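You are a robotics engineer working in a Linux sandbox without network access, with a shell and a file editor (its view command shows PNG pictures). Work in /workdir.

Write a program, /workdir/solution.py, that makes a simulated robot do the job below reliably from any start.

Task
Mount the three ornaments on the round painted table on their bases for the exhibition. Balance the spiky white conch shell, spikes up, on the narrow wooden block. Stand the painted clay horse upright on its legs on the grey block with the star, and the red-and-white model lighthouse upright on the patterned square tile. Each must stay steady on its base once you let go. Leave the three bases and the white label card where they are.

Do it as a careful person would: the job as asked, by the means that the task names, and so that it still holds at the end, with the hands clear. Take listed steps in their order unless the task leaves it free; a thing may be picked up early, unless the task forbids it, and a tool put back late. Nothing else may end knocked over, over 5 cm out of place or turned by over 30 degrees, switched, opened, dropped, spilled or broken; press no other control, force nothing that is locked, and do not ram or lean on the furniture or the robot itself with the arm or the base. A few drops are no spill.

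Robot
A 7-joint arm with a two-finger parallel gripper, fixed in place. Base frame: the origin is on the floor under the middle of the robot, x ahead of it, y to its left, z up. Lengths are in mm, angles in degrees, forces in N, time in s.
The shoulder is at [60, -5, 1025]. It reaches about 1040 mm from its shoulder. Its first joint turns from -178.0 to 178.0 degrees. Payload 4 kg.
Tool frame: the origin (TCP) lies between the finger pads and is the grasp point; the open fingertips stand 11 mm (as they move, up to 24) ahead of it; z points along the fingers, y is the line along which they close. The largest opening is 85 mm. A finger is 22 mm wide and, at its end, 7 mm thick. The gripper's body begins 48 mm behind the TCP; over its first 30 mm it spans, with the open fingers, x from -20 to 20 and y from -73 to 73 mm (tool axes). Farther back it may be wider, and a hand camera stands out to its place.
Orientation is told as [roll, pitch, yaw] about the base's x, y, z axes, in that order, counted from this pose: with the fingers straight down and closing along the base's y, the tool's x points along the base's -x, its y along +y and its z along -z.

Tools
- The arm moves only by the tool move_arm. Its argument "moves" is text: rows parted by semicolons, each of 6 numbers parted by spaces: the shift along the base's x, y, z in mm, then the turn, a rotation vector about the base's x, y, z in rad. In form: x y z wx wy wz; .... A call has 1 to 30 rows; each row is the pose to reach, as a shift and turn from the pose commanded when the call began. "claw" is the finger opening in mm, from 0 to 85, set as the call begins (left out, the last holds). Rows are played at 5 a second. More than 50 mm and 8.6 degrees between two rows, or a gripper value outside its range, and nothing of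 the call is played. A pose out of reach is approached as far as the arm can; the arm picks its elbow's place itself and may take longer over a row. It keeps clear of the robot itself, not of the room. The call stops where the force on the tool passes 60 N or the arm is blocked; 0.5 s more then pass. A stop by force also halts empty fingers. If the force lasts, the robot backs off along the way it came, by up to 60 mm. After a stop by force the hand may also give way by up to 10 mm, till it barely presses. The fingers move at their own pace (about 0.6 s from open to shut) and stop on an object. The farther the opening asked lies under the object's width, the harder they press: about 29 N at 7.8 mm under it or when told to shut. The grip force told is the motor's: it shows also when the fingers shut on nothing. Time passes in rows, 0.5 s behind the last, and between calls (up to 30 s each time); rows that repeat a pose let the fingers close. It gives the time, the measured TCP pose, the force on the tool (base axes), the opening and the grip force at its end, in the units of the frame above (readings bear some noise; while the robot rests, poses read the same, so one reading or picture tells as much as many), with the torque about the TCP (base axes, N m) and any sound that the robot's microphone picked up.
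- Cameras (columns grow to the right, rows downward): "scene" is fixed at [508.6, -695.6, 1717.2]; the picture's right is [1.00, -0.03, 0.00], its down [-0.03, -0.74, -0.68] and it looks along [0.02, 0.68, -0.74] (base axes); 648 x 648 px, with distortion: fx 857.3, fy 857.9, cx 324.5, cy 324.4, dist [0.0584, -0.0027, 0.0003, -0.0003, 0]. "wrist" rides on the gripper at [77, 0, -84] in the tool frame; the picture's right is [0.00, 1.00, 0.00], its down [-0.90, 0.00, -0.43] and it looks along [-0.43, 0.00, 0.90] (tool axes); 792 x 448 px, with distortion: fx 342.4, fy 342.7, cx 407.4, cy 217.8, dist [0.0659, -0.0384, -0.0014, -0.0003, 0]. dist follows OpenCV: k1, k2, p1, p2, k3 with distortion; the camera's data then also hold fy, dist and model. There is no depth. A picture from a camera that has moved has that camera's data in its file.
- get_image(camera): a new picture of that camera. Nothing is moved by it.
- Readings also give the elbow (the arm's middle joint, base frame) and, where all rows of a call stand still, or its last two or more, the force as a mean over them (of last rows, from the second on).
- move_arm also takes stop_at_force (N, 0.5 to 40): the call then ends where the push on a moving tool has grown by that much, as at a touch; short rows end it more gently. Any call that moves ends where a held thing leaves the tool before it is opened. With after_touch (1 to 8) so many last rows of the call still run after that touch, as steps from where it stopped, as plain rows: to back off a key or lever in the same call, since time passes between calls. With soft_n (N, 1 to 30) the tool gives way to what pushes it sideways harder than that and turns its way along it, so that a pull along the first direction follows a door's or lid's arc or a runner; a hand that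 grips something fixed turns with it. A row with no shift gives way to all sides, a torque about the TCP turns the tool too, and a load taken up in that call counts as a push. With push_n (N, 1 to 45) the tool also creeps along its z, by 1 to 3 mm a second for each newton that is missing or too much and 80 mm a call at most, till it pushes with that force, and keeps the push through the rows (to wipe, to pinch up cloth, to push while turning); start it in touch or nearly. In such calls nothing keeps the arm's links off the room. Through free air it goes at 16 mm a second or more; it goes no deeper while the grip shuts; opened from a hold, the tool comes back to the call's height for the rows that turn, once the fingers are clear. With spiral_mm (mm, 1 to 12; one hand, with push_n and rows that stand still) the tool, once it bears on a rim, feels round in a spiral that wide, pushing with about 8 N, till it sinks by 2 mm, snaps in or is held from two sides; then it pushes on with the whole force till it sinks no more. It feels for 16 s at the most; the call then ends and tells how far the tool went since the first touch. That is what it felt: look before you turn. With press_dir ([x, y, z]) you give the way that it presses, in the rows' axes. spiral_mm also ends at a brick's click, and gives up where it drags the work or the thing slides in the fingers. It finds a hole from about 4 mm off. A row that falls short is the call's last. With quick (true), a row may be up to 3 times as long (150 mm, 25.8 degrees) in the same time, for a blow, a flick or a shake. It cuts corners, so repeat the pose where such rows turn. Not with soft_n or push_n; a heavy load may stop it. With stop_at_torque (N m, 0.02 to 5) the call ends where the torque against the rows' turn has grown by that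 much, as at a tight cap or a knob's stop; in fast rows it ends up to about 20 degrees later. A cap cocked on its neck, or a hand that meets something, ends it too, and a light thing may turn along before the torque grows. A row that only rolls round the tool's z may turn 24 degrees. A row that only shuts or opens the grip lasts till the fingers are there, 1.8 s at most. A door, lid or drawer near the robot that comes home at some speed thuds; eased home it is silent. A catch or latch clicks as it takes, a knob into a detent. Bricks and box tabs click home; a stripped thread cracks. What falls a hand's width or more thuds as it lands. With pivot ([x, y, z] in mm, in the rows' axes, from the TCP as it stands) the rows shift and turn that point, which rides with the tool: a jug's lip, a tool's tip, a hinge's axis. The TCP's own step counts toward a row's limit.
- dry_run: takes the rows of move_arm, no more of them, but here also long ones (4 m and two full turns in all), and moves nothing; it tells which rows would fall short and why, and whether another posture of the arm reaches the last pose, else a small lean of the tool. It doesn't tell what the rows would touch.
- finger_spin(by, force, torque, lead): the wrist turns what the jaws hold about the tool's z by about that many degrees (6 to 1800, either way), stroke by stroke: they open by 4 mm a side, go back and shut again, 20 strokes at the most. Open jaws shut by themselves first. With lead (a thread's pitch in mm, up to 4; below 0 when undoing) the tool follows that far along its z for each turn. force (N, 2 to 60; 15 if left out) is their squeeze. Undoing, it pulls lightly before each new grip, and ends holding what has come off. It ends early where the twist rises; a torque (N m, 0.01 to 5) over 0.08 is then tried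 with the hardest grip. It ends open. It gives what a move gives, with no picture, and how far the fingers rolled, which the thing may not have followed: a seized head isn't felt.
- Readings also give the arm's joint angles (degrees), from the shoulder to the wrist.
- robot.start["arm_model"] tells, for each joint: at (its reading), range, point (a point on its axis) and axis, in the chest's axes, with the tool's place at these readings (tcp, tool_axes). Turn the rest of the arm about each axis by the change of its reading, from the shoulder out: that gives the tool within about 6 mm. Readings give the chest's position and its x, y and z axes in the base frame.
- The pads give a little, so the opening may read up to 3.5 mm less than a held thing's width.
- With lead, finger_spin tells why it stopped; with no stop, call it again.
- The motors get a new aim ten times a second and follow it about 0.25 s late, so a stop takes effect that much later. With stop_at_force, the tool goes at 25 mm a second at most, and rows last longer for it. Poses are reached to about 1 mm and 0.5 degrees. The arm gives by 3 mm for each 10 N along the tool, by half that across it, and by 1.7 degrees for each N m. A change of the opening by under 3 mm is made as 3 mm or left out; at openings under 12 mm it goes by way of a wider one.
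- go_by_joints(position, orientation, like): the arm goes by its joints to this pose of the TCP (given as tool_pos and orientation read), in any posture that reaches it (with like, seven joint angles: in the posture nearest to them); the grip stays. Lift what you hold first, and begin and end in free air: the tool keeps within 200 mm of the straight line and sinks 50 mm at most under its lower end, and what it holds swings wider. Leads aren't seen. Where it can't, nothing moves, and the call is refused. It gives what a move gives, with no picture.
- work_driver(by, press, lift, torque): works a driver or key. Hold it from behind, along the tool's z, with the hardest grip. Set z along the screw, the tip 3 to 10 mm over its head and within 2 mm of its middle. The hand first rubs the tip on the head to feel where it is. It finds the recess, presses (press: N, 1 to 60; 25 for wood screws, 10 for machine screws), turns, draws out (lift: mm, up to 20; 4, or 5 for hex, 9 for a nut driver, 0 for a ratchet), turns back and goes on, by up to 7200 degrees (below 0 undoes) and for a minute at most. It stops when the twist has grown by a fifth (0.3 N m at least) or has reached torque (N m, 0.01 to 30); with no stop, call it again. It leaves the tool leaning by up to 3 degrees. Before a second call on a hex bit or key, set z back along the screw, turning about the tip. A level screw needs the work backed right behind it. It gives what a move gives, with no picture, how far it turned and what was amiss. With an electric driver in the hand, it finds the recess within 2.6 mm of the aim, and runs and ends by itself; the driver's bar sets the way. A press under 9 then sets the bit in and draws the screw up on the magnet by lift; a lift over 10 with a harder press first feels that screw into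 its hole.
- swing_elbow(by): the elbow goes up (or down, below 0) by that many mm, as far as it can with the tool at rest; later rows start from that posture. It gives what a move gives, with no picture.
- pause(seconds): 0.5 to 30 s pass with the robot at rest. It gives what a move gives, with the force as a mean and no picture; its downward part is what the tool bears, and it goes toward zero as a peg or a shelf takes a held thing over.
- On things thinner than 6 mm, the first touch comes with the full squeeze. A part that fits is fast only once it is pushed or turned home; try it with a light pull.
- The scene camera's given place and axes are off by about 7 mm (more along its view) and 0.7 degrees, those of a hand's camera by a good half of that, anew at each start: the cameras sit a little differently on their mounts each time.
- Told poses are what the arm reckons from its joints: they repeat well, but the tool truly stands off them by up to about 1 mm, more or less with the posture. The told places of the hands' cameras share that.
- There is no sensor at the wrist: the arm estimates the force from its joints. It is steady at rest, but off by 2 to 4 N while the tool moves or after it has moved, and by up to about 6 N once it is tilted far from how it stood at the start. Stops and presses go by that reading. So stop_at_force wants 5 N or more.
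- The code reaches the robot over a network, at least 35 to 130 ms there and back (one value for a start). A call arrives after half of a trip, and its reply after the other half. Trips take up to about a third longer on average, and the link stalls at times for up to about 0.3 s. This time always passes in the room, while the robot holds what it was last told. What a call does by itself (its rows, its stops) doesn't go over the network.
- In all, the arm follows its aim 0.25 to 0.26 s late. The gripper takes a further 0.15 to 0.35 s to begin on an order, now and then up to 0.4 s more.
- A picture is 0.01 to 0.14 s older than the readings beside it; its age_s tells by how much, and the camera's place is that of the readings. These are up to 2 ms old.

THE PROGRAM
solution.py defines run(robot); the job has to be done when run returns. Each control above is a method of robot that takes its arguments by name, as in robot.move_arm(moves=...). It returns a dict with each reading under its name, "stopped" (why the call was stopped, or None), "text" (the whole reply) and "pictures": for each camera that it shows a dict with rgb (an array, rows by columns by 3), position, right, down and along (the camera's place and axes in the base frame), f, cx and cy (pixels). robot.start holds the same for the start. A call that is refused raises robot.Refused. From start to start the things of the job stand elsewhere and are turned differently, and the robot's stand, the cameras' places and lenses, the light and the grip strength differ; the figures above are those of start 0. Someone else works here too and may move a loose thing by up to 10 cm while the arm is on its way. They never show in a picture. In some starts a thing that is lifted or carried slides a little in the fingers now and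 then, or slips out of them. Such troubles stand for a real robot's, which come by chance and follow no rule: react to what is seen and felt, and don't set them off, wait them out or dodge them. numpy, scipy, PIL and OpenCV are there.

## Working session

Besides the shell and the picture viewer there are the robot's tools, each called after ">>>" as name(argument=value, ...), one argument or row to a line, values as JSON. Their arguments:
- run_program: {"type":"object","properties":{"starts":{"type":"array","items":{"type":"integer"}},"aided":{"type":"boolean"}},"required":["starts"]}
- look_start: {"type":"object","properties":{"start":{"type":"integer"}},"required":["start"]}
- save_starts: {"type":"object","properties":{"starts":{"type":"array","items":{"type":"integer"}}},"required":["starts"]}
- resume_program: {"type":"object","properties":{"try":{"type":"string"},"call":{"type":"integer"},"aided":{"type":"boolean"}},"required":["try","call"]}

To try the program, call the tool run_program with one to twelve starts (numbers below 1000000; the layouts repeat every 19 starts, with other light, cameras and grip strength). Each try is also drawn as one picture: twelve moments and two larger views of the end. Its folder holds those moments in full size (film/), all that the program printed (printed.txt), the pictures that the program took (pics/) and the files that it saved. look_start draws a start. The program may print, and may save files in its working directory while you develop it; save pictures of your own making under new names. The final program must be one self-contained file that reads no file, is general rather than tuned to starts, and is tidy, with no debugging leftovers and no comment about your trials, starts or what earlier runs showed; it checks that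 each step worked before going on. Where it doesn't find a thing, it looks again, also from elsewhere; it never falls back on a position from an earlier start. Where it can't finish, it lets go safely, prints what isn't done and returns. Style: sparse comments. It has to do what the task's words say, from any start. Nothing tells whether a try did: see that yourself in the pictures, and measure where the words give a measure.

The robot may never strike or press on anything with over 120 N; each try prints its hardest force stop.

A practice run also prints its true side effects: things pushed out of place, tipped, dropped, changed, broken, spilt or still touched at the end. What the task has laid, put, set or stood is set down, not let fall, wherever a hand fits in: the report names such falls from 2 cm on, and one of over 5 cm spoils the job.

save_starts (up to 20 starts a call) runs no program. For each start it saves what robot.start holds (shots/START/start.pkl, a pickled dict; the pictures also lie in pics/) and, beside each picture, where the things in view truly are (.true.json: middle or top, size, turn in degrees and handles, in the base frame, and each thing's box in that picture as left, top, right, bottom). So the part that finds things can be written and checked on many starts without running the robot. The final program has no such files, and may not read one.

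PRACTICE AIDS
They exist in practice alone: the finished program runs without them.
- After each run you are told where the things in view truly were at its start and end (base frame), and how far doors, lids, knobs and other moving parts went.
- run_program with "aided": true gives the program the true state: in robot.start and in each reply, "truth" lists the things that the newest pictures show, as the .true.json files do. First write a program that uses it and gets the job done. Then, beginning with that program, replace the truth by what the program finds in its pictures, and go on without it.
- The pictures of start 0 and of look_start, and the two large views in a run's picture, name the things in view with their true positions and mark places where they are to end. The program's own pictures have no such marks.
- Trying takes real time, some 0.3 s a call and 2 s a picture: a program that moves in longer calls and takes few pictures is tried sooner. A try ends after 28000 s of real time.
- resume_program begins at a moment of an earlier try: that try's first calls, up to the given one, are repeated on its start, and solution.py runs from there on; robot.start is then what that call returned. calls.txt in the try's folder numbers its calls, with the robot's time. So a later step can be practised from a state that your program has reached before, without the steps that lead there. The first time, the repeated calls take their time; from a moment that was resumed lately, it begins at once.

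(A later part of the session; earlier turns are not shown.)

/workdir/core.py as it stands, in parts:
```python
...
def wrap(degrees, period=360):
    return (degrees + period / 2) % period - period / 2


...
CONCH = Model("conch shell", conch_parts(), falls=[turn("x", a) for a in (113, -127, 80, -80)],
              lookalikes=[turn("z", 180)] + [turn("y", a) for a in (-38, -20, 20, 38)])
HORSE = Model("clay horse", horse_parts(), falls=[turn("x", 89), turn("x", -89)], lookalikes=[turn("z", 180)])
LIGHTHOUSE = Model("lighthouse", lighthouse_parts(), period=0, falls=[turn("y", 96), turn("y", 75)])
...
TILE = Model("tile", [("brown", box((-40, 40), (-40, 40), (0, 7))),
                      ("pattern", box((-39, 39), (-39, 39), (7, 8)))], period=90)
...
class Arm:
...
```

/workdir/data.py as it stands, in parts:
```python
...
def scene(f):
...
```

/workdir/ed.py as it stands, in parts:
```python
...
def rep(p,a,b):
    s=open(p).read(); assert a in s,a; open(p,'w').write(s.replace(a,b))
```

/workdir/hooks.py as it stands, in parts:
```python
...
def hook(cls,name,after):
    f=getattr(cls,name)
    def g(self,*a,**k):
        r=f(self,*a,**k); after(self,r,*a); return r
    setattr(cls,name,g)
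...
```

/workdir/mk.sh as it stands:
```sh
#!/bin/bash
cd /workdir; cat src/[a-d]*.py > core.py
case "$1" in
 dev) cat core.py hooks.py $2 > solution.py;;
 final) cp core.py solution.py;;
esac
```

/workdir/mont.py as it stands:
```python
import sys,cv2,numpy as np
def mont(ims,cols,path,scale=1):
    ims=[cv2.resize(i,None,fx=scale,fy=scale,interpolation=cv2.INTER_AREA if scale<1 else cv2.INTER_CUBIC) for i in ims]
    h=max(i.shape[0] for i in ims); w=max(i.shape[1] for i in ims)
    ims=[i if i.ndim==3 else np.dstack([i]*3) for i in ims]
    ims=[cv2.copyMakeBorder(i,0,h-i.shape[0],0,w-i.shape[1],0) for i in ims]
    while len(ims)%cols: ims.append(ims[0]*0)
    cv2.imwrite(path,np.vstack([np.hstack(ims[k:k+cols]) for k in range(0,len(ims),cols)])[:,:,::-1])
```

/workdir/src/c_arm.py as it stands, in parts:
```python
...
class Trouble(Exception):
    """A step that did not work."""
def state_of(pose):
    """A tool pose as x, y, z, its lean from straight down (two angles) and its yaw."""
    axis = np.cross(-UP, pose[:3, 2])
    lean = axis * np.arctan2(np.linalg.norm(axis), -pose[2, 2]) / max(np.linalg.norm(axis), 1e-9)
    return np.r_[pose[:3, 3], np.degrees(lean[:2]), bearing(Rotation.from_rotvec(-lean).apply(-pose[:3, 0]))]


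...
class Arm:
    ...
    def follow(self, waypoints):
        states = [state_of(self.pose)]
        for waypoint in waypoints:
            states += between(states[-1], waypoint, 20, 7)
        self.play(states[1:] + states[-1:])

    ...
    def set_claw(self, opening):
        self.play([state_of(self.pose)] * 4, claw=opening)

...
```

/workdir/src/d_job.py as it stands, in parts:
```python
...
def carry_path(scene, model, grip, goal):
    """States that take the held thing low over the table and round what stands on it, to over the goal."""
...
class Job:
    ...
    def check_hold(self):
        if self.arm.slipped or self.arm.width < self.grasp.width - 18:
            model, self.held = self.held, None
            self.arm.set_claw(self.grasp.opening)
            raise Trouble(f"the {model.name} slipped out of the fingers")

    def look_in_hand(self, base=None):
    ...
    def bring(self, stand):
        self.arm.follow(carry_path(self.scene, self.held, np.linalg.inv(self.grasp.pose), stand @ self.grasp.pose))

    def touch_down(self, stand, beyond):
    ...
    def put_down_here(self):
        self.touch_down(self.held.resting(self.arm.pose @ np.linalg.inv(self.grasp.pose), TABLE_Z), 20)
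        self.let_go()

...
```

View /workdir/v_a.png

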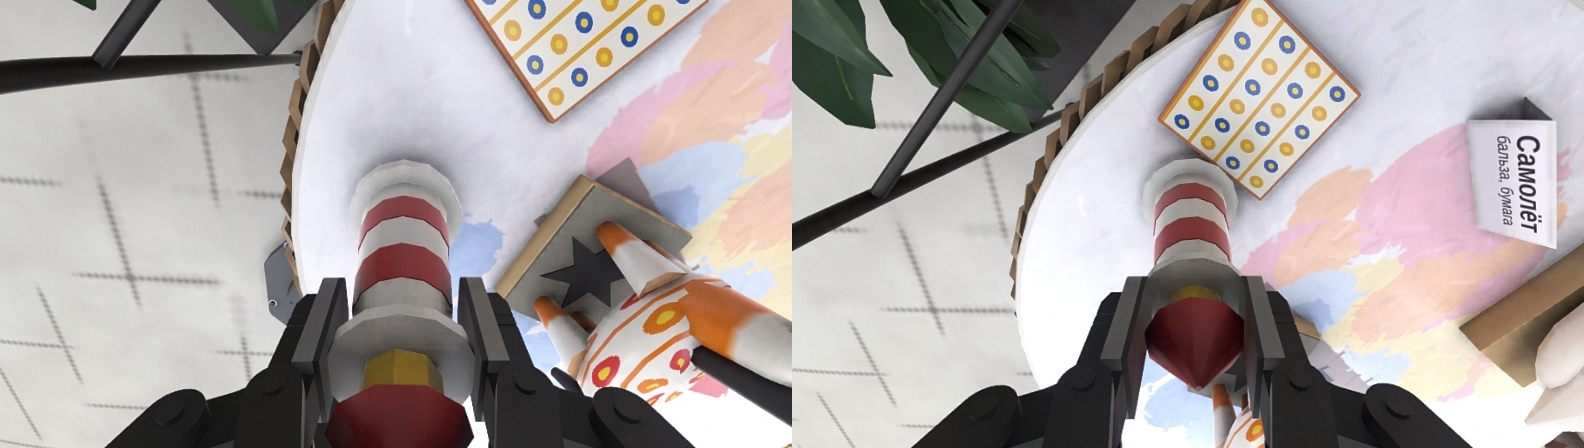

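```bash
cd /workdir && cat ed.py && cat x_drop.py && python3 - <<'E'
from ed import rep
rep('src/c_arm.py','''        states = [state_of(self.pose)]
        for waypoint in waypoints:
''','''        states = [state_of(self.pose)]
        states[0][5] = waypoints[0][5] + wrap(states[0][5] - waypoints[0][5])
        for waypoint in waypoints:
''')
rep('src/d_job.py','''        if self.arm.slipped or self.arm.width < self.grasp.width - 18:
            model, self.held = self.held, None
            self.arm.set_claw(self.grasp.opening)
            raise Trouble(f"the {model.name} slipped out of the fingers")
''','''        model, narrowing = self.held, self.grasp.width - self.arm.width
        if self.arm.slipped or narrowing > 18:
            self.held = None
            self.arm.set_claw(self.grasp.opening)
            raise Trouble(f"the {model.name} slipped out of the fingers")
        if model is LIGHTHOUSE and narrowing > 4.5:
            self.grasp.width = round(self.arm.width)
            self.put_down_here()
            raise Trouble(f"the {model.name} slid down in the fingers")
''')
rep('src/d_job.py','''        self.arm.follow(carry_path(self.scene, self.held, np.linalg.inv(self.grasp.pose), stand @ self.grasp.pose))
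''','''        path = carry_path(self.scene, self.held, np.linalg.inv(self.grasp.pose), stand @ self.grasp.pose)
        # The fingers can catch a slipping lighthouse by its roof, and must not drag its foot into anything then.
        stretch = 2 if self.held is LIGHTHOUSE else len(path)
        for first in range(0, len(path), stretch):
            self.arm.follow(path[first:first + stretch])
            self.check_hold()
''')
E
./mk.sh dev
```

```text
def sub(p,a,b,new):
    s=open(p).read(); i=s.index(a); j=s.index(b,i) if b else len(s); open(p,'w').write(s[:i]+new+s[j:])
def rep(p,a,b):
    s=open(p).read(); assert a in s,a; open(p,'w').write(s.replace(a,b))
import os
hook(Job,'__init__',lambda j,r,*a:j.effort.update({HORSE:99,LIGHTHOUSE:99,CONCH:3}))
_bring=Job.bring
def bring(self,stand):
    if self.held is CONCH and not STATE.get('dropped'):
        STATE['dropped']=True
        k=int(abs(self.scene.table[0]*7+self.scene.table[1]*3+self.scene.poses[TILE][0,3]*1000))%8
        d=[64,68,72,68,76,84,80,74][k]
        path=carry_path(self.scene,CONCH,np.linalg.inv(self.grasp.pose),stand@self.grasp.pose)
        fine=np.array([s for a,b in zip(path,path[1:]) for s in between(a,b,2,9)])
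        n=np.flatnonzero(np.linalg.norm(fine[:,:2]-path[-1,:2],axis=1)<d)[0]
        self.arm.follow(list(fine[:n:6])+[fine[n]])
        rel=np.linalg.inv(self.scene.poses[BLOCK])@self.arm.pose@np.linalg.inv(self.grasp.pose)
        print('test drop at',d,rel[:3,3].round()); log('DROP',d,rel[:3,3])
        self.held=None
        try: self.arm.set_claw(85)
        except Trouble: pass
        raise Trouble('test drop')
    _bring(self,stand)
Job.bring=bring
```

```bash
cd /workdir && grep -n "stretch\|narrowing" src/d_job.py && cat > x_slide.py <<'E'

hook(Job,'__init__',lambda j,r,*a:j.effort.update({HORSE:99,CONCH:99}))
_follow=Arm.follow
def follow(self,waypoints):
    job=STATE['job']
    if job.held is LIGHTHOUSE and not STATE.get('slid'):
        k=int(abs(job.scene.table[0]*7+job.scene.poses[TILE][0,3]*1000))%6
        d=[80,72,64,56,90,40][k]
        tile=job.scene.poses[TILE][:2,3]
        if np.linalg.norm(waypoints[-1][:2]-tile)<d:
            STATE['slid']=True
            print('test slide at',round(np.linalg.norm(self.pose[:2,3]-tile)),'height',round(self.pose[2,3]-803))
            for c in (46,0):
                try: self.set_claw(c)
                except Trouble as t: print('  ',t)
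            print('   width',self.width)
    _follow(self,waypoints)
Arm.follow=follow
E
./mk.sh dev x_slide.py
```

```text
284:        model, narrowing = self.held, self.grasp.width - self.arm.width
285:        if self.arm.slipped or narrowing > 18:
289:        if model is LIGHTHOUSE and narrowing > 4.5:
314:        stretch = 2 if self.held is LIGHTHOUSE else len(path)
315:        for first in range(0, len(path), stretch):
316:            self.arm.follow(path[first:first + stretch])
```

>>> run_program(
  starts=[410,400,401,403,404,407],
  aided=true,
)

```text
start 410: the program ran to its end; ended at 141 s after 71 calls; force stops 0; side effects: none; picture: runs/035_start410/film.png
truly, at the start (base frame, mm): clay horse middle [733.0, 339.0, 760.0], turned 98.0 degrees; lino block middle [582.0, 210.0, 713.0], turned 113.0 degrees; small model lighthouse middle [524.0, 312.0, 772.0], turned 12.0 degrees; painted tile middle [650.0, 337.0, 709.0], turned -179.0 degrees; conch shell middle [595.0, 61.0, 757.0], turned -2.0 degrees; wooden plaque middle [786.0, 96.0, 717.0], turned -83.0 degrees
truly, at the end (base frame, mm): clay horse middle [733.0, 339.0, 760.0], turned 98.0 degrees; lino block middle [582.0, 210.0, 713.0], turned 113.0 degrees; small model lighthouse middle [666.0, 340.0, 780.0], turned -3.0 degrees; painted tile middle [667.0, 340.0, 709.0], turned -180.0 degrees; conch shell middle [595.0, 61.0, 757.0], turned -2.0 degrees; wooden plaque middle [786.0, 96.0, 717.0], turned -83.0 degrees; exhibit label middle [790.0, 220.0, 724.0], turned -110.0 degrees
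test slide at 64 height 35
   width 32.7
Looking again: the lighthouse slid down in the fingers.
Looking again: the conch shell is not where it was.
Not mounted: conch shell, clay horse.

start 400: the program ran to its end; ended at 158 s after 81 calls; force stops 0; side effects: none; picture: runs/035_start400/film.png
truly, at the start (base frame, mm): clay horse middle [422.0, 239.0, 760.0], turned 119.0 degrees; lino block middle [577.0, 156.0, 713.0], turned -153.0 degrees; small model lighthouse middle [454.0, 131.0, 772.0], turned -150.0 degrees; painted tile middle [606.0, 316.0, 709.0], turned -110.0 degrees; conch shell middle [485.0, 40.0, 757.0], turned -180.0 degrees; wooden plaque middle [670.0, 40.0, 717.0], turned -90.0 degrees; exhibit label middle [740.0, 220.0, 724.0], turned -110.0 degrees
truly, at the end (base frame, mm): clay horse middle [422.0, 239.0, 760.0], turned 119.0 degrees; lino block middle [577.0, 156.0, 713.0], turned -153.0 degrees; small model lighthouse middle [599.0, 333.0, 780.0], turned -139.0 degrees; painted tile middle [598.0, 333.0, 709.0], turned -110.0 degrees; conch shell middle [485.0, 40.0, 757.0], turned 180.0 degrees; wooden plaque middle [670.0, 40.0, 717.0], turned -90.0 degrees; exhibit label middle [740.0, 220.0, 724.0], turned -110.0 degrees
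test slide at 93 height 35
   width 32.8
Looking again: the lighthouse slid down in the fingers.
Not mounted: conch shell, clay horse.

start 401: the program ran to its end; ended at 149 s after 75 calls; force stops 0; side effects: none; picture: runs/035_start401/film.png
truly, at the start (base frame, mm): clay horse middle [529.0, 183.0, 760.0], turned 74.0 degrees; lino block middle [754.0, 60.0, 713.0], turned -173.0 degrees; small model lighthouse middle [547.0, 64.0, 772.0], turned -24.0 degrees; painted tile middle [725.0, 197.0, 709.0], turned -77.0 degrees; conch shell middle [585.0, -60.0, 757.0], turned 180.0 degrees; wooden plaque middle [770.0, -60.0, 717.0], turned -90.0 degrees; decorated bottle middle [530.0, 570.0, 1087.0], turned -140.0 degrees
truly, at the end (base frame, mm): clay horse middle [529.0, 183.0, 760.0], turned 74.0 degrees; lino block middle [754.0, 60.0, 713.0], turned -173.0 degrees; small model lighthouse middle [725.0, 198.0, 780.0], turned 13.0 degrees; painted tile middle [725.0, 197.0, 709.0], turned -77.0 degrees; conch shell middle [585.0, -60.0, 757.0], turned 180.0 degrees; wooden plaque middle [770.0, -60.0, 717.0], turned -90.0 degrees; exhibit label middle [840.0, 120.0, 724.0], turned -110.0 degrees; near radiator valve middle [975.0, 264.0, 1036.0], turned to 0.0 degrees (shut 0.0, open 180.0)
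truly, parts that move: near radiator valve turns from 0 (shut) to 180 (open) degrees: 0 at the start, 0 to 0 on the way, 0 at the end
test slide at 75 height 42
   width 32.4
Looking again: the lighthouse slid down in the fingers.
Not mounted: conch shell, clay horse.

start 403: the program ran to its end; ended at 141 s after 69 calls; force stops 0; side effects: none; picture: runs/035_start403/film.png
truly, at the start (base frame, mm): clay horse middle [544.0, 231.0, 760.0], turned 10.0 degrees; lino block middle [629.0, 93.0, 713.0], turned -62.0 degrees; small model lighthouse middle [484.0, 137.0, 772.0], turned -162.0 degrees; painted tile middle [665.0, 246.0, 709.0], turned 81.0 degrees; conch shell middle [535.0, -10.0, 757.0], turned 180.0 degrees; wooden plaque middle [720.0, -10.0, 717.0], turned -90.0 degrees
truly, at the end (base frame, mm): clay horse middle [544.0, 231.0, 760.0], turned 10.0 degrees; lino block middle [629.0, 93.0, 713.0], turned -62.0 degrees; small model lighthouse middle [665.0, 247.0, 780.0], turned -159.0 degrees; painted tile middle [665.0, 246.0, 709.0], turned 81.0 degrees; conch shell middle [535.0, -10.0, 757.0], turned 180.0 degrees; wooden plaque middle [720.0, -10.0, 717.0], turned -90.0 degrees; exhibit label middle [790.0, 170.0, 724.0], turned -110.0 degrees
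test slide at 104 height 40
   width 31.3
Looking again: the ornament slipped out of the fingers.
Not mounted: conch shell, clay horse.

start 404: the program ran to its end; ended at 185 s after 83 calls; force stops 0; side effects: beacon tipped; beacon was dropped, not set down; picture: runs/035_start404/film.png
truly, at the start (base frame, mm): clay horse middle [532.0, 177.0, 760.0], turned 58.0 degrees; lino block middle [626.0, 46.0, 713.0], turned 60.0 degrees; small model lighthouse middle [500.0, 55.0, 772.0], turned -112.0 degrees; painted tile middle [672.0, 232.0, 709.0], turned 7.0 degrees; conch shell middle [535.0, -60.0, 757.0], turned 180.0 degrees; wooden plaque middle [771.0, -4.0, 717.0], turned -126.0 degrees; decorated bottle middle [480.0, 570.0, 1087.0], turned -140.0 degrees
truly, at the end (base frame, mm): clay horse middle [532.0, 177.0, 760.0], turned 58.0 degrees; lino block middle [626.0, 46.0, 713.0], turned 60.0 degrees; small model lighthouse middle [558.0, 90.0, 726.0], turned -33.0 degrees; painted tile middle [672.0, 232.0, 709.0], turned 7.0 degrees; conch shell middle [535.0, -60.0, 757.0], turned 180.0 degrees; wooden plaque middle [771.0, -4.0, 717.0], turned -126.0 degrees; exhibit label middle [790.0, 120.0, 724.0], turned -110.0 degrees
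test slide at 83 height 34
   width 0.0
Looking again: the lighthouse slipped out of the fingers.
Looking again: the hand has no way to take the lighthouse.
Looking again: the hand has no way to take the lighthouse.
Looking again: the hand has no way to take the lighthouse.
Looking again: the hand has no way to take the lighthouse.
Not mounted: conch shell, clay horse, lighthouse.

start 407: the program ran to its end; ended at 148 s after 76 calls; force stops 0; side effects: none; picture: runs/035_start407/film.png
truly, at the start (base frame, mm): clay horse middle [504.0, 156.0, 760.0], turned 150.0 degrees; lino block middle [509.0, 7.0, 713.0], turned 165.0 degrees; small model lighthouse middle [410.0, -13.0, 772.0], turned -92.0 degrees; painted tile middle [632.0, 182.0, 709.0], turned -156.0 degrees; conch shell middle [485.0, -110.0, 757.0], turned 180.0 degrees; wooden plaque middle [725.0, -75.0, 717.0], turned 106.0 degrees; decorated bottle middle [430.0, 520.0, 1087.0], turned -140.0 degrees; seashell lamp base with its shade middle [585.0, 600.0, 1167.0], turned 180.0 degrees
truly, at the end (base frame, mm): clay horse middle [504.0, 156.0, 760.0], turned 150.0 degrees; lino block middle [509.0, 7.0, 713.0], turned 165.0 degrees; small model lighthouse middle [638.0, 196.0, 780.0], turned -81.0 degrees; painted tile middle [637.0, 197.0, 709.0], turned -159.0 degrees; conch shell middle [485.0, -110.0, 757.0], turned 180.0 degrees; wooden plaque middle [725.0, -75.0, 717.0], turned 106.0 degrees; exhibit label middle [740.0, 70.0, 724.0], turned -110.0 degrees; near radiator valve middle [875.0, 214.0, 1036.0], turned to 0.0 degrees (shut 0.0, open 180.0)
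truly, parts that move: near radiator valve turns from 0 (shut) to 180 (open) degrees: 0 at the start, 0 to 0 on the way, 0 at the end
test slide at 93 height 33
   width 33.6
Looking again: the lighthouse slid down in the fingers.
Not mounted: conch shell, clay horse.
```

View /workdir/runs/035_start404/film.png

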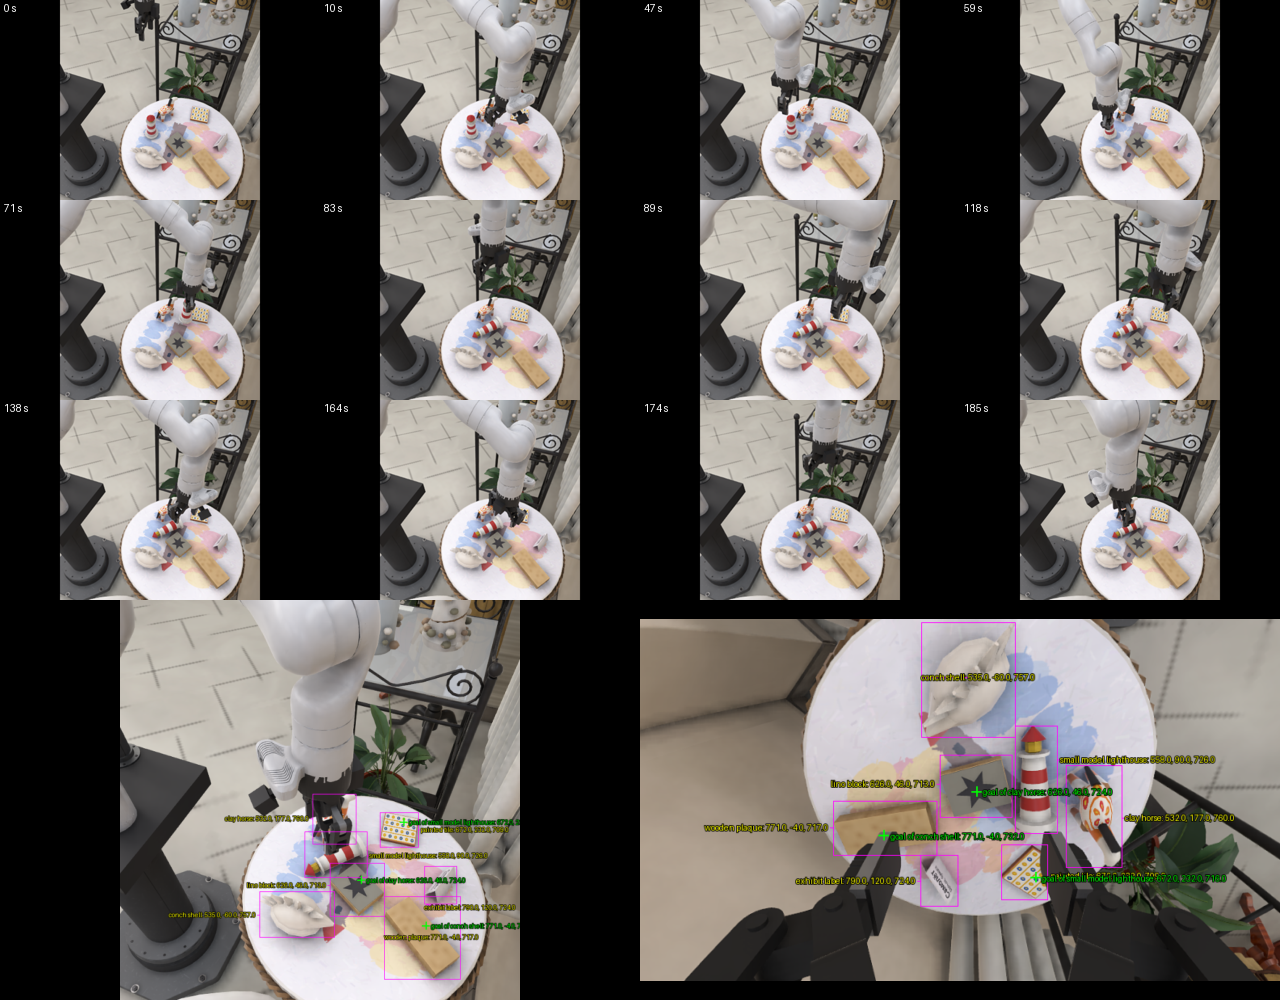

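```bash
cd /workdir && cut -c1-190 runs/035_start404/log.txt | sed -n '14,75p'; cat data.py; cat t_plan2.py
```

```text
13 S lighthouse [ 499.2   54.2   -0.  -177.2    0. ] [4.59, 0.63] true [500.0, 55.0] 0.0 -112.0 0
13 S clay horse [527.  169.8  -0.1  58.5   0. ] [3.9, 0.52] true [532.0, 177.0] 0.0 58.0 0
13 S conch shell [ 536.1  -60.9   -0.  -179.9    0. ] [4.78, 0.58] true [535.0, -60.0] 0.0 180.0 0
13 S grey block [625.   45.5  -0.  150.3   0. ] [5.0, 0.71] true [626.0, 46.0] 0.0 60.0 0
13 S wooden block [770.   -4.2  -0.  144.6   0. ] [3.72, 0.91] true [771.0, -4.0] 0.0 -126.0 0
13 S tile [670.8 232.5  -0.    7.3   0. ] [4.84, 0.63] true [672.0, 232.0] 0.0 7.0 0
13 S label card [789.2 120.   -0.   70.    0. ] [4.37, 0.67] true [790.0, 120.0] 0.0 -110.0 0
47  .11 {'claw': 85} [499.3, 54.7, 927.4] [0.3, -0.1, -177.0] F [-0.7, -0.8, 0.0] w 85.3 0.2 J [ 35  28  40  99 -20  61  16] 
47 C light 1.00 0.64 0.2 | clay  1.00 0.54 1.3 | conch 1.00 0.57 0.9 | grey  0.27 0.60 0.5
47 T lighthouse [ 499.3   54.4   -0.  -176.4    0. ] true [500.0, 55.0] 0.0 -112.0 0
49  .13 {'claw': 66} [499.5, 54.2, 878.3] [-0.1, 0.0, -176.6] F [0.2, -1.0, 2.2] w 66.0 0.1 J [ 32  32  37 103 -24  53  19] 
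49 C light 1.00 0.65 0.2 | clay  1.00 0.61 1.1 | conch 0.99 0.58 0.4 | grey  0.21 0.71 0.4
49 T lighthouse [ 499.5   54.3   -0.  -174.3    0. ] true [500.0, 55.0] 0.0 -112.0 0
54  .15 {'stop_at_force': 5.5} [499.8, 54.0, 802.6] [-0.1, -0.1, -174.4] F [-0.4, 0.2, 0.8] w 66.0 0.1 J [ 28  40  32 107 -30  42  26] 
54 short -0.4
56  .16 {'claw': 0} [499.3, 54.9, 803.0] [0.0, 0.0, -174.4] F [-0.7, 0.3, 0.9] w 40.8 43.7 J [ 28  40  32 107 -30  42  26] 
57  .17 {} [499.6, 54.3, 820.1] [0.0, 0.0, -174.4] F [-0.7, 1.9, -0.8] w 40.8 43.6 J [ 29  38  33 106 -29  45  25] 
57 H lighthouse d [-0.2  1.   0.2] [-0.  -0.1 -0.6] [0.97, 0.64] [ 499.4   53.3   17.3 -173.8    0.1] true [500.0, 54.0] 17.0 -112.0 0
57 C clay  0.85 0.59 0.6 | conch 0.98 0.54 1.0 | grey  0.15 0.92 1.0
59  .19 {} [496.4, 43.3, 819.5] [0.0, -0.1, -170.1] F [-0.4, 0.8, 1.8] w 40.8 43.1 J [ 27  37  32 107 -27  44  30] 
61  .20 {} [490.9, 21.5, 842.0] [0.1, 0.2, -161.8] F [-0.8, -0.3, -0.6] w 40.8 43.5 J [ 24  34  31 107 -23  45  38] 
62  .21 {} [497.3, 19.8, 841.5] [0.1, -0.3, -157.9] F [-0.9, -1.4, 0.9] w 40.8 43.8 J [ 24  35  31 106 -23  47  42] 
63  .22 {} [513.6, 42.5, 819.4] [0.1, 0.3, -157.4] F [-1.1, -1.2, -1.1] w 40.8 43.9 J [ 24  38  29 104 -25  44  40] 
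65  .23 {} [531.3, 63.0, 843.0] [-0.4, -0.2, -157.9] F [0.0, 0.7, 0.9] w 40.8 43.9 J [ 26  38  30  98 -24  51  36] 
66  .24 {} [549.1, 83.8, 844.9] [0.2, 0.1, -157.4] F [-1.5, 0.9, -2.4] w 40.8 43.3 J [ 28  40  30  94 -24  53  33] 
67  .25 {} [566.0, 105.2, 844.0] [0.2, 0.1, -157.9] F [-0.4, 1.3, -0.4] w 40.8 43.4 J [ 29  42  30  89 -24  55  30] 
68  .26 {} [583.7, 126.6, 844.9] [-0.2, -0.1, -157.9] F [-1.7, 1.2, -0.4] w 40.1 41.6 J [ 31  45  30  84 -25  58  28] 
69  .27 {} [601.8, 148.0, 844.3] [-0.2, 0.0, -157.4] F [-2.1, 1.1, 0.0] w 39.1 38.1 J [ 31  47  30  78 -25  61  26] 
70  .28 {} [618.3, 168.6, 836.9] [0.3, 0.0, -157.9] F [-3.2, -0.1, -0.4] w 39.1 38.9 J [ 32  50  30  74 -25  63  22] 
72  .29 {'claw': 46} [618.3, 168.5, 836.9] [0.3, 0.0, -158.0] F [-3.1, -0.1, 0.3] w 45.9 0.1 J [ 32  50  30  74 -25  63  22] 
74  .30 {'claw': 0} [618.3, 168.5, 836.9] [0.3, 0.0, -158.0] F [-3.1, 0.0, 0.3] w 0.0 33.8 J [ 32  50  30  74 -25  63  22] 
75  .31 {} [636.6, 189.9, 836.8] [-0.2, 0.1, -157.5] F [-1.9, -0.9, 1.0] w 0.0 33.5 J [ 32  53  29  67 -25  66  20] 
77  .32 {'claw': 66} [636.5, 189.8, 836.7] [-0.2, 0.1, -157.5] F [-1.9, -1.0, 1.1] w 66.3 0.0 J [ 32  53  29  67 -25  66  20] 
77 TROUBLE the lighthouse slipped out of the fingers
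79  .33 {} [636.5, 190.3, 895.0] [-0.2, 0.1, -157.5] F [-0.6, 0.6, 1.5] w 66.3 0.1 J [ 32  50  31  63 -24  74  19] 
83  .34 {} [541.3, 151.5, 995.1] [0.2, -0.1, -34.3] F [-0.3, 1.1, 1.2] w 66.3 0.1 J [ 20  29   4  78  -2  73 130] 
86  .36 {} [682.9, 143.1, 994.2] [-0.3, 0.0, -113.4] F [-1.6, -0.6, 1.0] w 66.0 0.1 J [ 18  51  19  37 -15  93  60] 
89  .38 {} [680.5, 48.9, 996.5] [0.1, 0.1, 167.8] F [-0.2, 3.0, 1.3] w 66.3 0.0 J [ 16  49  34  45 -24  92  -5] 
91  .40 {} [632.3, 58.7, 914.9] [0.0, -0.1, 124.3] F [-1.2, 1.8, -0.4] w 66.3 0.0 J [ 27  47  43  70 -31  75 -40] 
94  .42 {} [596.2, -35.7, 994.3] [-0.1, 0.0, 59.9] F [-0.8, 0.8, 0.2] w 66.0 0.0 J [ 26  42  61  72 -36  85 -90] 
94 S lighthouse [566.2  97.5  -3.8  50.4  96.6] [4.86, 0.64] true [558.0, 90.0] -27.0 -33.0 96
94 S clay horse [527.  169.9  -0.1  58.5   0. ] [4.17, 0.49] true [532.0, 177.0] 0.0 58.0 0
94 S conch shell [ 536.1  -60.9    0.  -179.9    0. ] [4.63, 0.55] true [535.0, -60.0] 0.0 180.0 0
94 S grey block [624.9  45.6  -0.  150.3   0. ] [4.99, 0.7] true [626.0, 46.0] 0.0 60.0 0
94 S wooden block [770.   -4.2  -0.  144.6   0. ] [3.93, 0.92] true [771.0, -4.0] 0.0 -126.0 0
94 S tile [671.  232.4   0.    7.4   0. ] [4.47, 0.58] true [672.0, 232.0] 0.0 7.0 0
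94 S label card [789.  119.6  -0.   70.1   0. ] [4.48, 0.64] true [790.0, 120.0] 0.0 -110.0 0
94 TROUBLE the hand has no way to take the lighthouse
112  .44 {} [599.3, -68.1, 979.6] [0.3, -0.1, 62.2] F [-1.3, -1.2, -0.1] w 66.3 0.1 J [ 22  44  60  71 -38  85 -84] 
115  .46 {} [719.1, 8.6, 979.9] [0.0, 0.0, 145.4] F [-0.7, 1.4, -0.2] w 66.3 0.2 J [ 10  57  38  31 -31  97 -26] 
118  .48 {} [669.4, 90.9, 980.8] [0.0, 0.1, -137.2] F [-0.9, 0.5, 0.2] w 66.3 0.0 J [ 19  47  28  50 -20  87  45] 
120  .50 {} [632.9, 57.5, 900.4] [-0.1, 0.0, -94.8] F [0.0, -0.4, -0.1] w 66.3 0.1 J [ 15  44  18  70 -14  68  89] 
123  .52 {} [554.8, 122.1, 979.7] [-0.1, -0.3, -31.8] F [0.6, 0.4, -1.2] w 66.3 0.0 J [ 16  30   3  78  -1  71 136] 
123 S lighthouse [566.2  97.5  -3.7  50.4  96.5] [4.66, 0.65] true [558.0, 90.0] -27.0 -33.0 96
123 S clay horse [527.2 169.8  -0.1  58.7   0. ] [3.72, 0.51] true [532.0, 177.0] 0.0 58.0 0
123 S conch shell [ 536.2  -61.     0.  -179.7    0. ] [4.34, 0.53] true [535.0, -60.0] 0.0 180.0 0
123 S grey block [624.9  45.5   0.  150.3   0. ] [4.99, 0.69] true [626.0, 46.0] 0.0 60.0 0
123 S wooden block [770.   -4.2  -0.  144.6   0. ] [4.8, 0.92] true [771.0, -4.0] 0.0 -126.0 0
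123 S tile [671.3 232.2   0.    7.4   0. ] [3.2, 0.57] true [672.0, 232.0] 0.0 7.0 0
123 S label card [789.2 119.7  -0.   70.3   0. ] [3.76, 0.65] true [790.0, 120.0] 0.0 -110.0 0
123 TROUBLE the hand has no way to take the lighthouse
130  .54 {} [517.8, 120.4, 994.4] [0.2, 0.1, -19.5] F [-1.7, 0.9, 0.0] w 66.3 0.0 J [ 14  25   0  84   0  71 146] 
from core import *
import pickle,glob,time,os
from mont import mont
np.set_printoptions(suppress=True,precision=2,linewidth=170)
NAMES={'clay horse':HORSE,'lino block':LINO,'small model lighthouse':LIGHTHOUSE,'painted tile':TILE,'conch shell':CONCH,'wooden plaque':BLOCK,'exhibit label':LABEL}
def true_poses(truth):
    out={}
    for t in truth:
        m=NAMES.get(t['name'])
        if m is None: continue
        p=shift(t['centre'][:2],t['foot_top_z'][0])@turn('z',t['yaw']+(90 if m in (LINO,BLOCK) else 0))
        out[m]=p@shift(-12,0,0) if m is HORSE else p
    return out
FILES=[f for f in sorted(glob.glob('runs/00[89]_start*/shots.pkl')) if '008_start8' not in f]
def scene(f):
    S=pickle.load(open(f,'rb')); last={}
    for s in S[::-1]: last.update(true_poses(s['truth']))
    for s in S:
        last={**last,**true_poses(s['truth'])}; s['poses']=last
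        s['tool']=shift(s['pos'])@turn('xyz',s['ori'])@DOWNWARD
    mf=f[:-9]+'mount.npy'
    if not os.path.exists(mf): np.save(mf,find_mount([View(s['pic']) for s in S[:4]],S[0]['C']))
    return S,np.load(mf)

def shots_of(S,m,I=None):
    return [Shot(s['pic'],m,s['C'],[carry(s['tool'],p) for p in hand_parts(s['width'])[:6]]) for s in (S if I is None else [S[i] for i in I])]
def sights_of(model,shots,poses):
    out=[]
    for v in shots:
        fr=v.free.copy(); d=lambda o:np.linalg.norm(carry(poses[o],o.middle)-v.eye)
        for o,q in poses.items():
            if o is not model and o in BASE_OF and (model not in BASE_OF or (model in poses and d(o)<d(model))): v.blank_out(fr,[carry(q,p) for p in o.parts],3)
        out.append((v,fr))
    return out
def draw(model,pose,shot,free,size=240,half=95):
    c=carry(pose,model.middle); c0=shot.project(c); s=size/2/(half*shot.focal[0]/np.linalg.norm(shot.eye-c))
    M=np.array([[s,0,size/2-s*c0[0]],[0,s,size/2-s*c0[1]]]); im=cv2.warpAffine(shot.rgb,M,(size,size),flags=cv2.INTER_CUBIC)
    for u in outline(model,pose,shot,free)[1]@M[:,:2].T+M[:,2]: cv2.circle(im,tuple(np.round(u).astype(int)),1,(0,200,0),-1)
    return im
def err(model,p,q):
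    d=np.linalg.inv(q)@p; return np.r_[d[:2,3],wrap(bearing(d[:3,0]),model.period) if model.period else 0]
BYNAME={m.name:m for m in THINGS}
def rec(run): 
    R=pickle.load(open(f'runs/{run}/rec.pkl','rb'))
    M=[r['mount'] for r in R if r['mount'] is not None]
    for r in R:
        r['mount']=M[-1]; r['C']=R[-1]['C']; r['poses']={BYNAME[k]:p for k,p in r['poses'].items()}; r['held']=BYNAME.get(r['held'])
    return R
def rshot(r):
    return Shot(r['pic'],r['mount'],r.get('tint'),r['C'],[carry(r['tool'],p) for p in hand_parts(r['width'])[:6]],[carry(r['poses'][r['held']],p) for p in r['held'].parts] if r['held'] else ())
class Sc(Scene):
    def __init__(s,r): s.poses=dict(r['poses']); s.table=r['C']; s.mount=r['mount']; s.tint=r.get('tint'); s.doubts={}; s.demands=dict.fromkeys(THINGS,.37)
def overlay(model,pose,shot,im=None,col=(0,220,0)):
    im=shot.rgb.copy() if im is None else im
    for u in outline(model,pose,shot,shot.free)[1]: cv2.circle(im,tuple(np.round(u).astype(int)),1,col,-1)
    return im
import json
CAM=np.eye(4); CAM[:3,:3]=np.array([[0,1,0],[-.9026,0,-.4305],[-.4305,0,.9026]]).T; CAM[:3,3]=77,0,-84
def pics(run,width=85):
    out=[]
    for f in sorted(glob.glob(f'runs/{run}/pics/*wrist.png'))[1:]:
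        p=json.load(open(f[:-3]+'json')); p['rgb']=cv2.imread(f)[:,:,::-1].copy(); p['n']=int(os.path.basename(f)[:3])
        c=np.eye(4); c[:3,:3]=View(p).told_axes; c[:3,3]=p['position']; p['tool']=c@np.linalg.inv(CAM)
        out.append((p,[carry(p['tool'],q) for q in hand_parts(width)[:6]]))
    return out
class Off(Scene):
    def __init__(s,P):
        s.poses={}; s.doubts={}; s.demands=dict.fromkeys(THINGS,.37); s.misses=[]; s.mount=s.tint=None
        s.table=find_table([View(p) for p,_ in P[:5]])
def shots_from(sc,P): return [Shot(p,sc.mount,sc.tint,sc.table,h) for p,h in P]
from t_plan import *
for k in sorted(L):
    sc=Sc(L[k],np.r_[BOT[k],TABLE_Z]); out=[]; t=time.time()
    for m in BASE_OF:
        for _ in range(4):
            if sc.mounted(m): break
            mv=next_move(sc,m,AWKWARD) or next_move(sc,m,np.inf)
            out.append(('' if mv[3] else 'PARK ')+do(sc,*mv[:3]))
    print(k,' | '.join(out),all(map(sc.mounted,BASE_OF)),round(time.time()-t))
```

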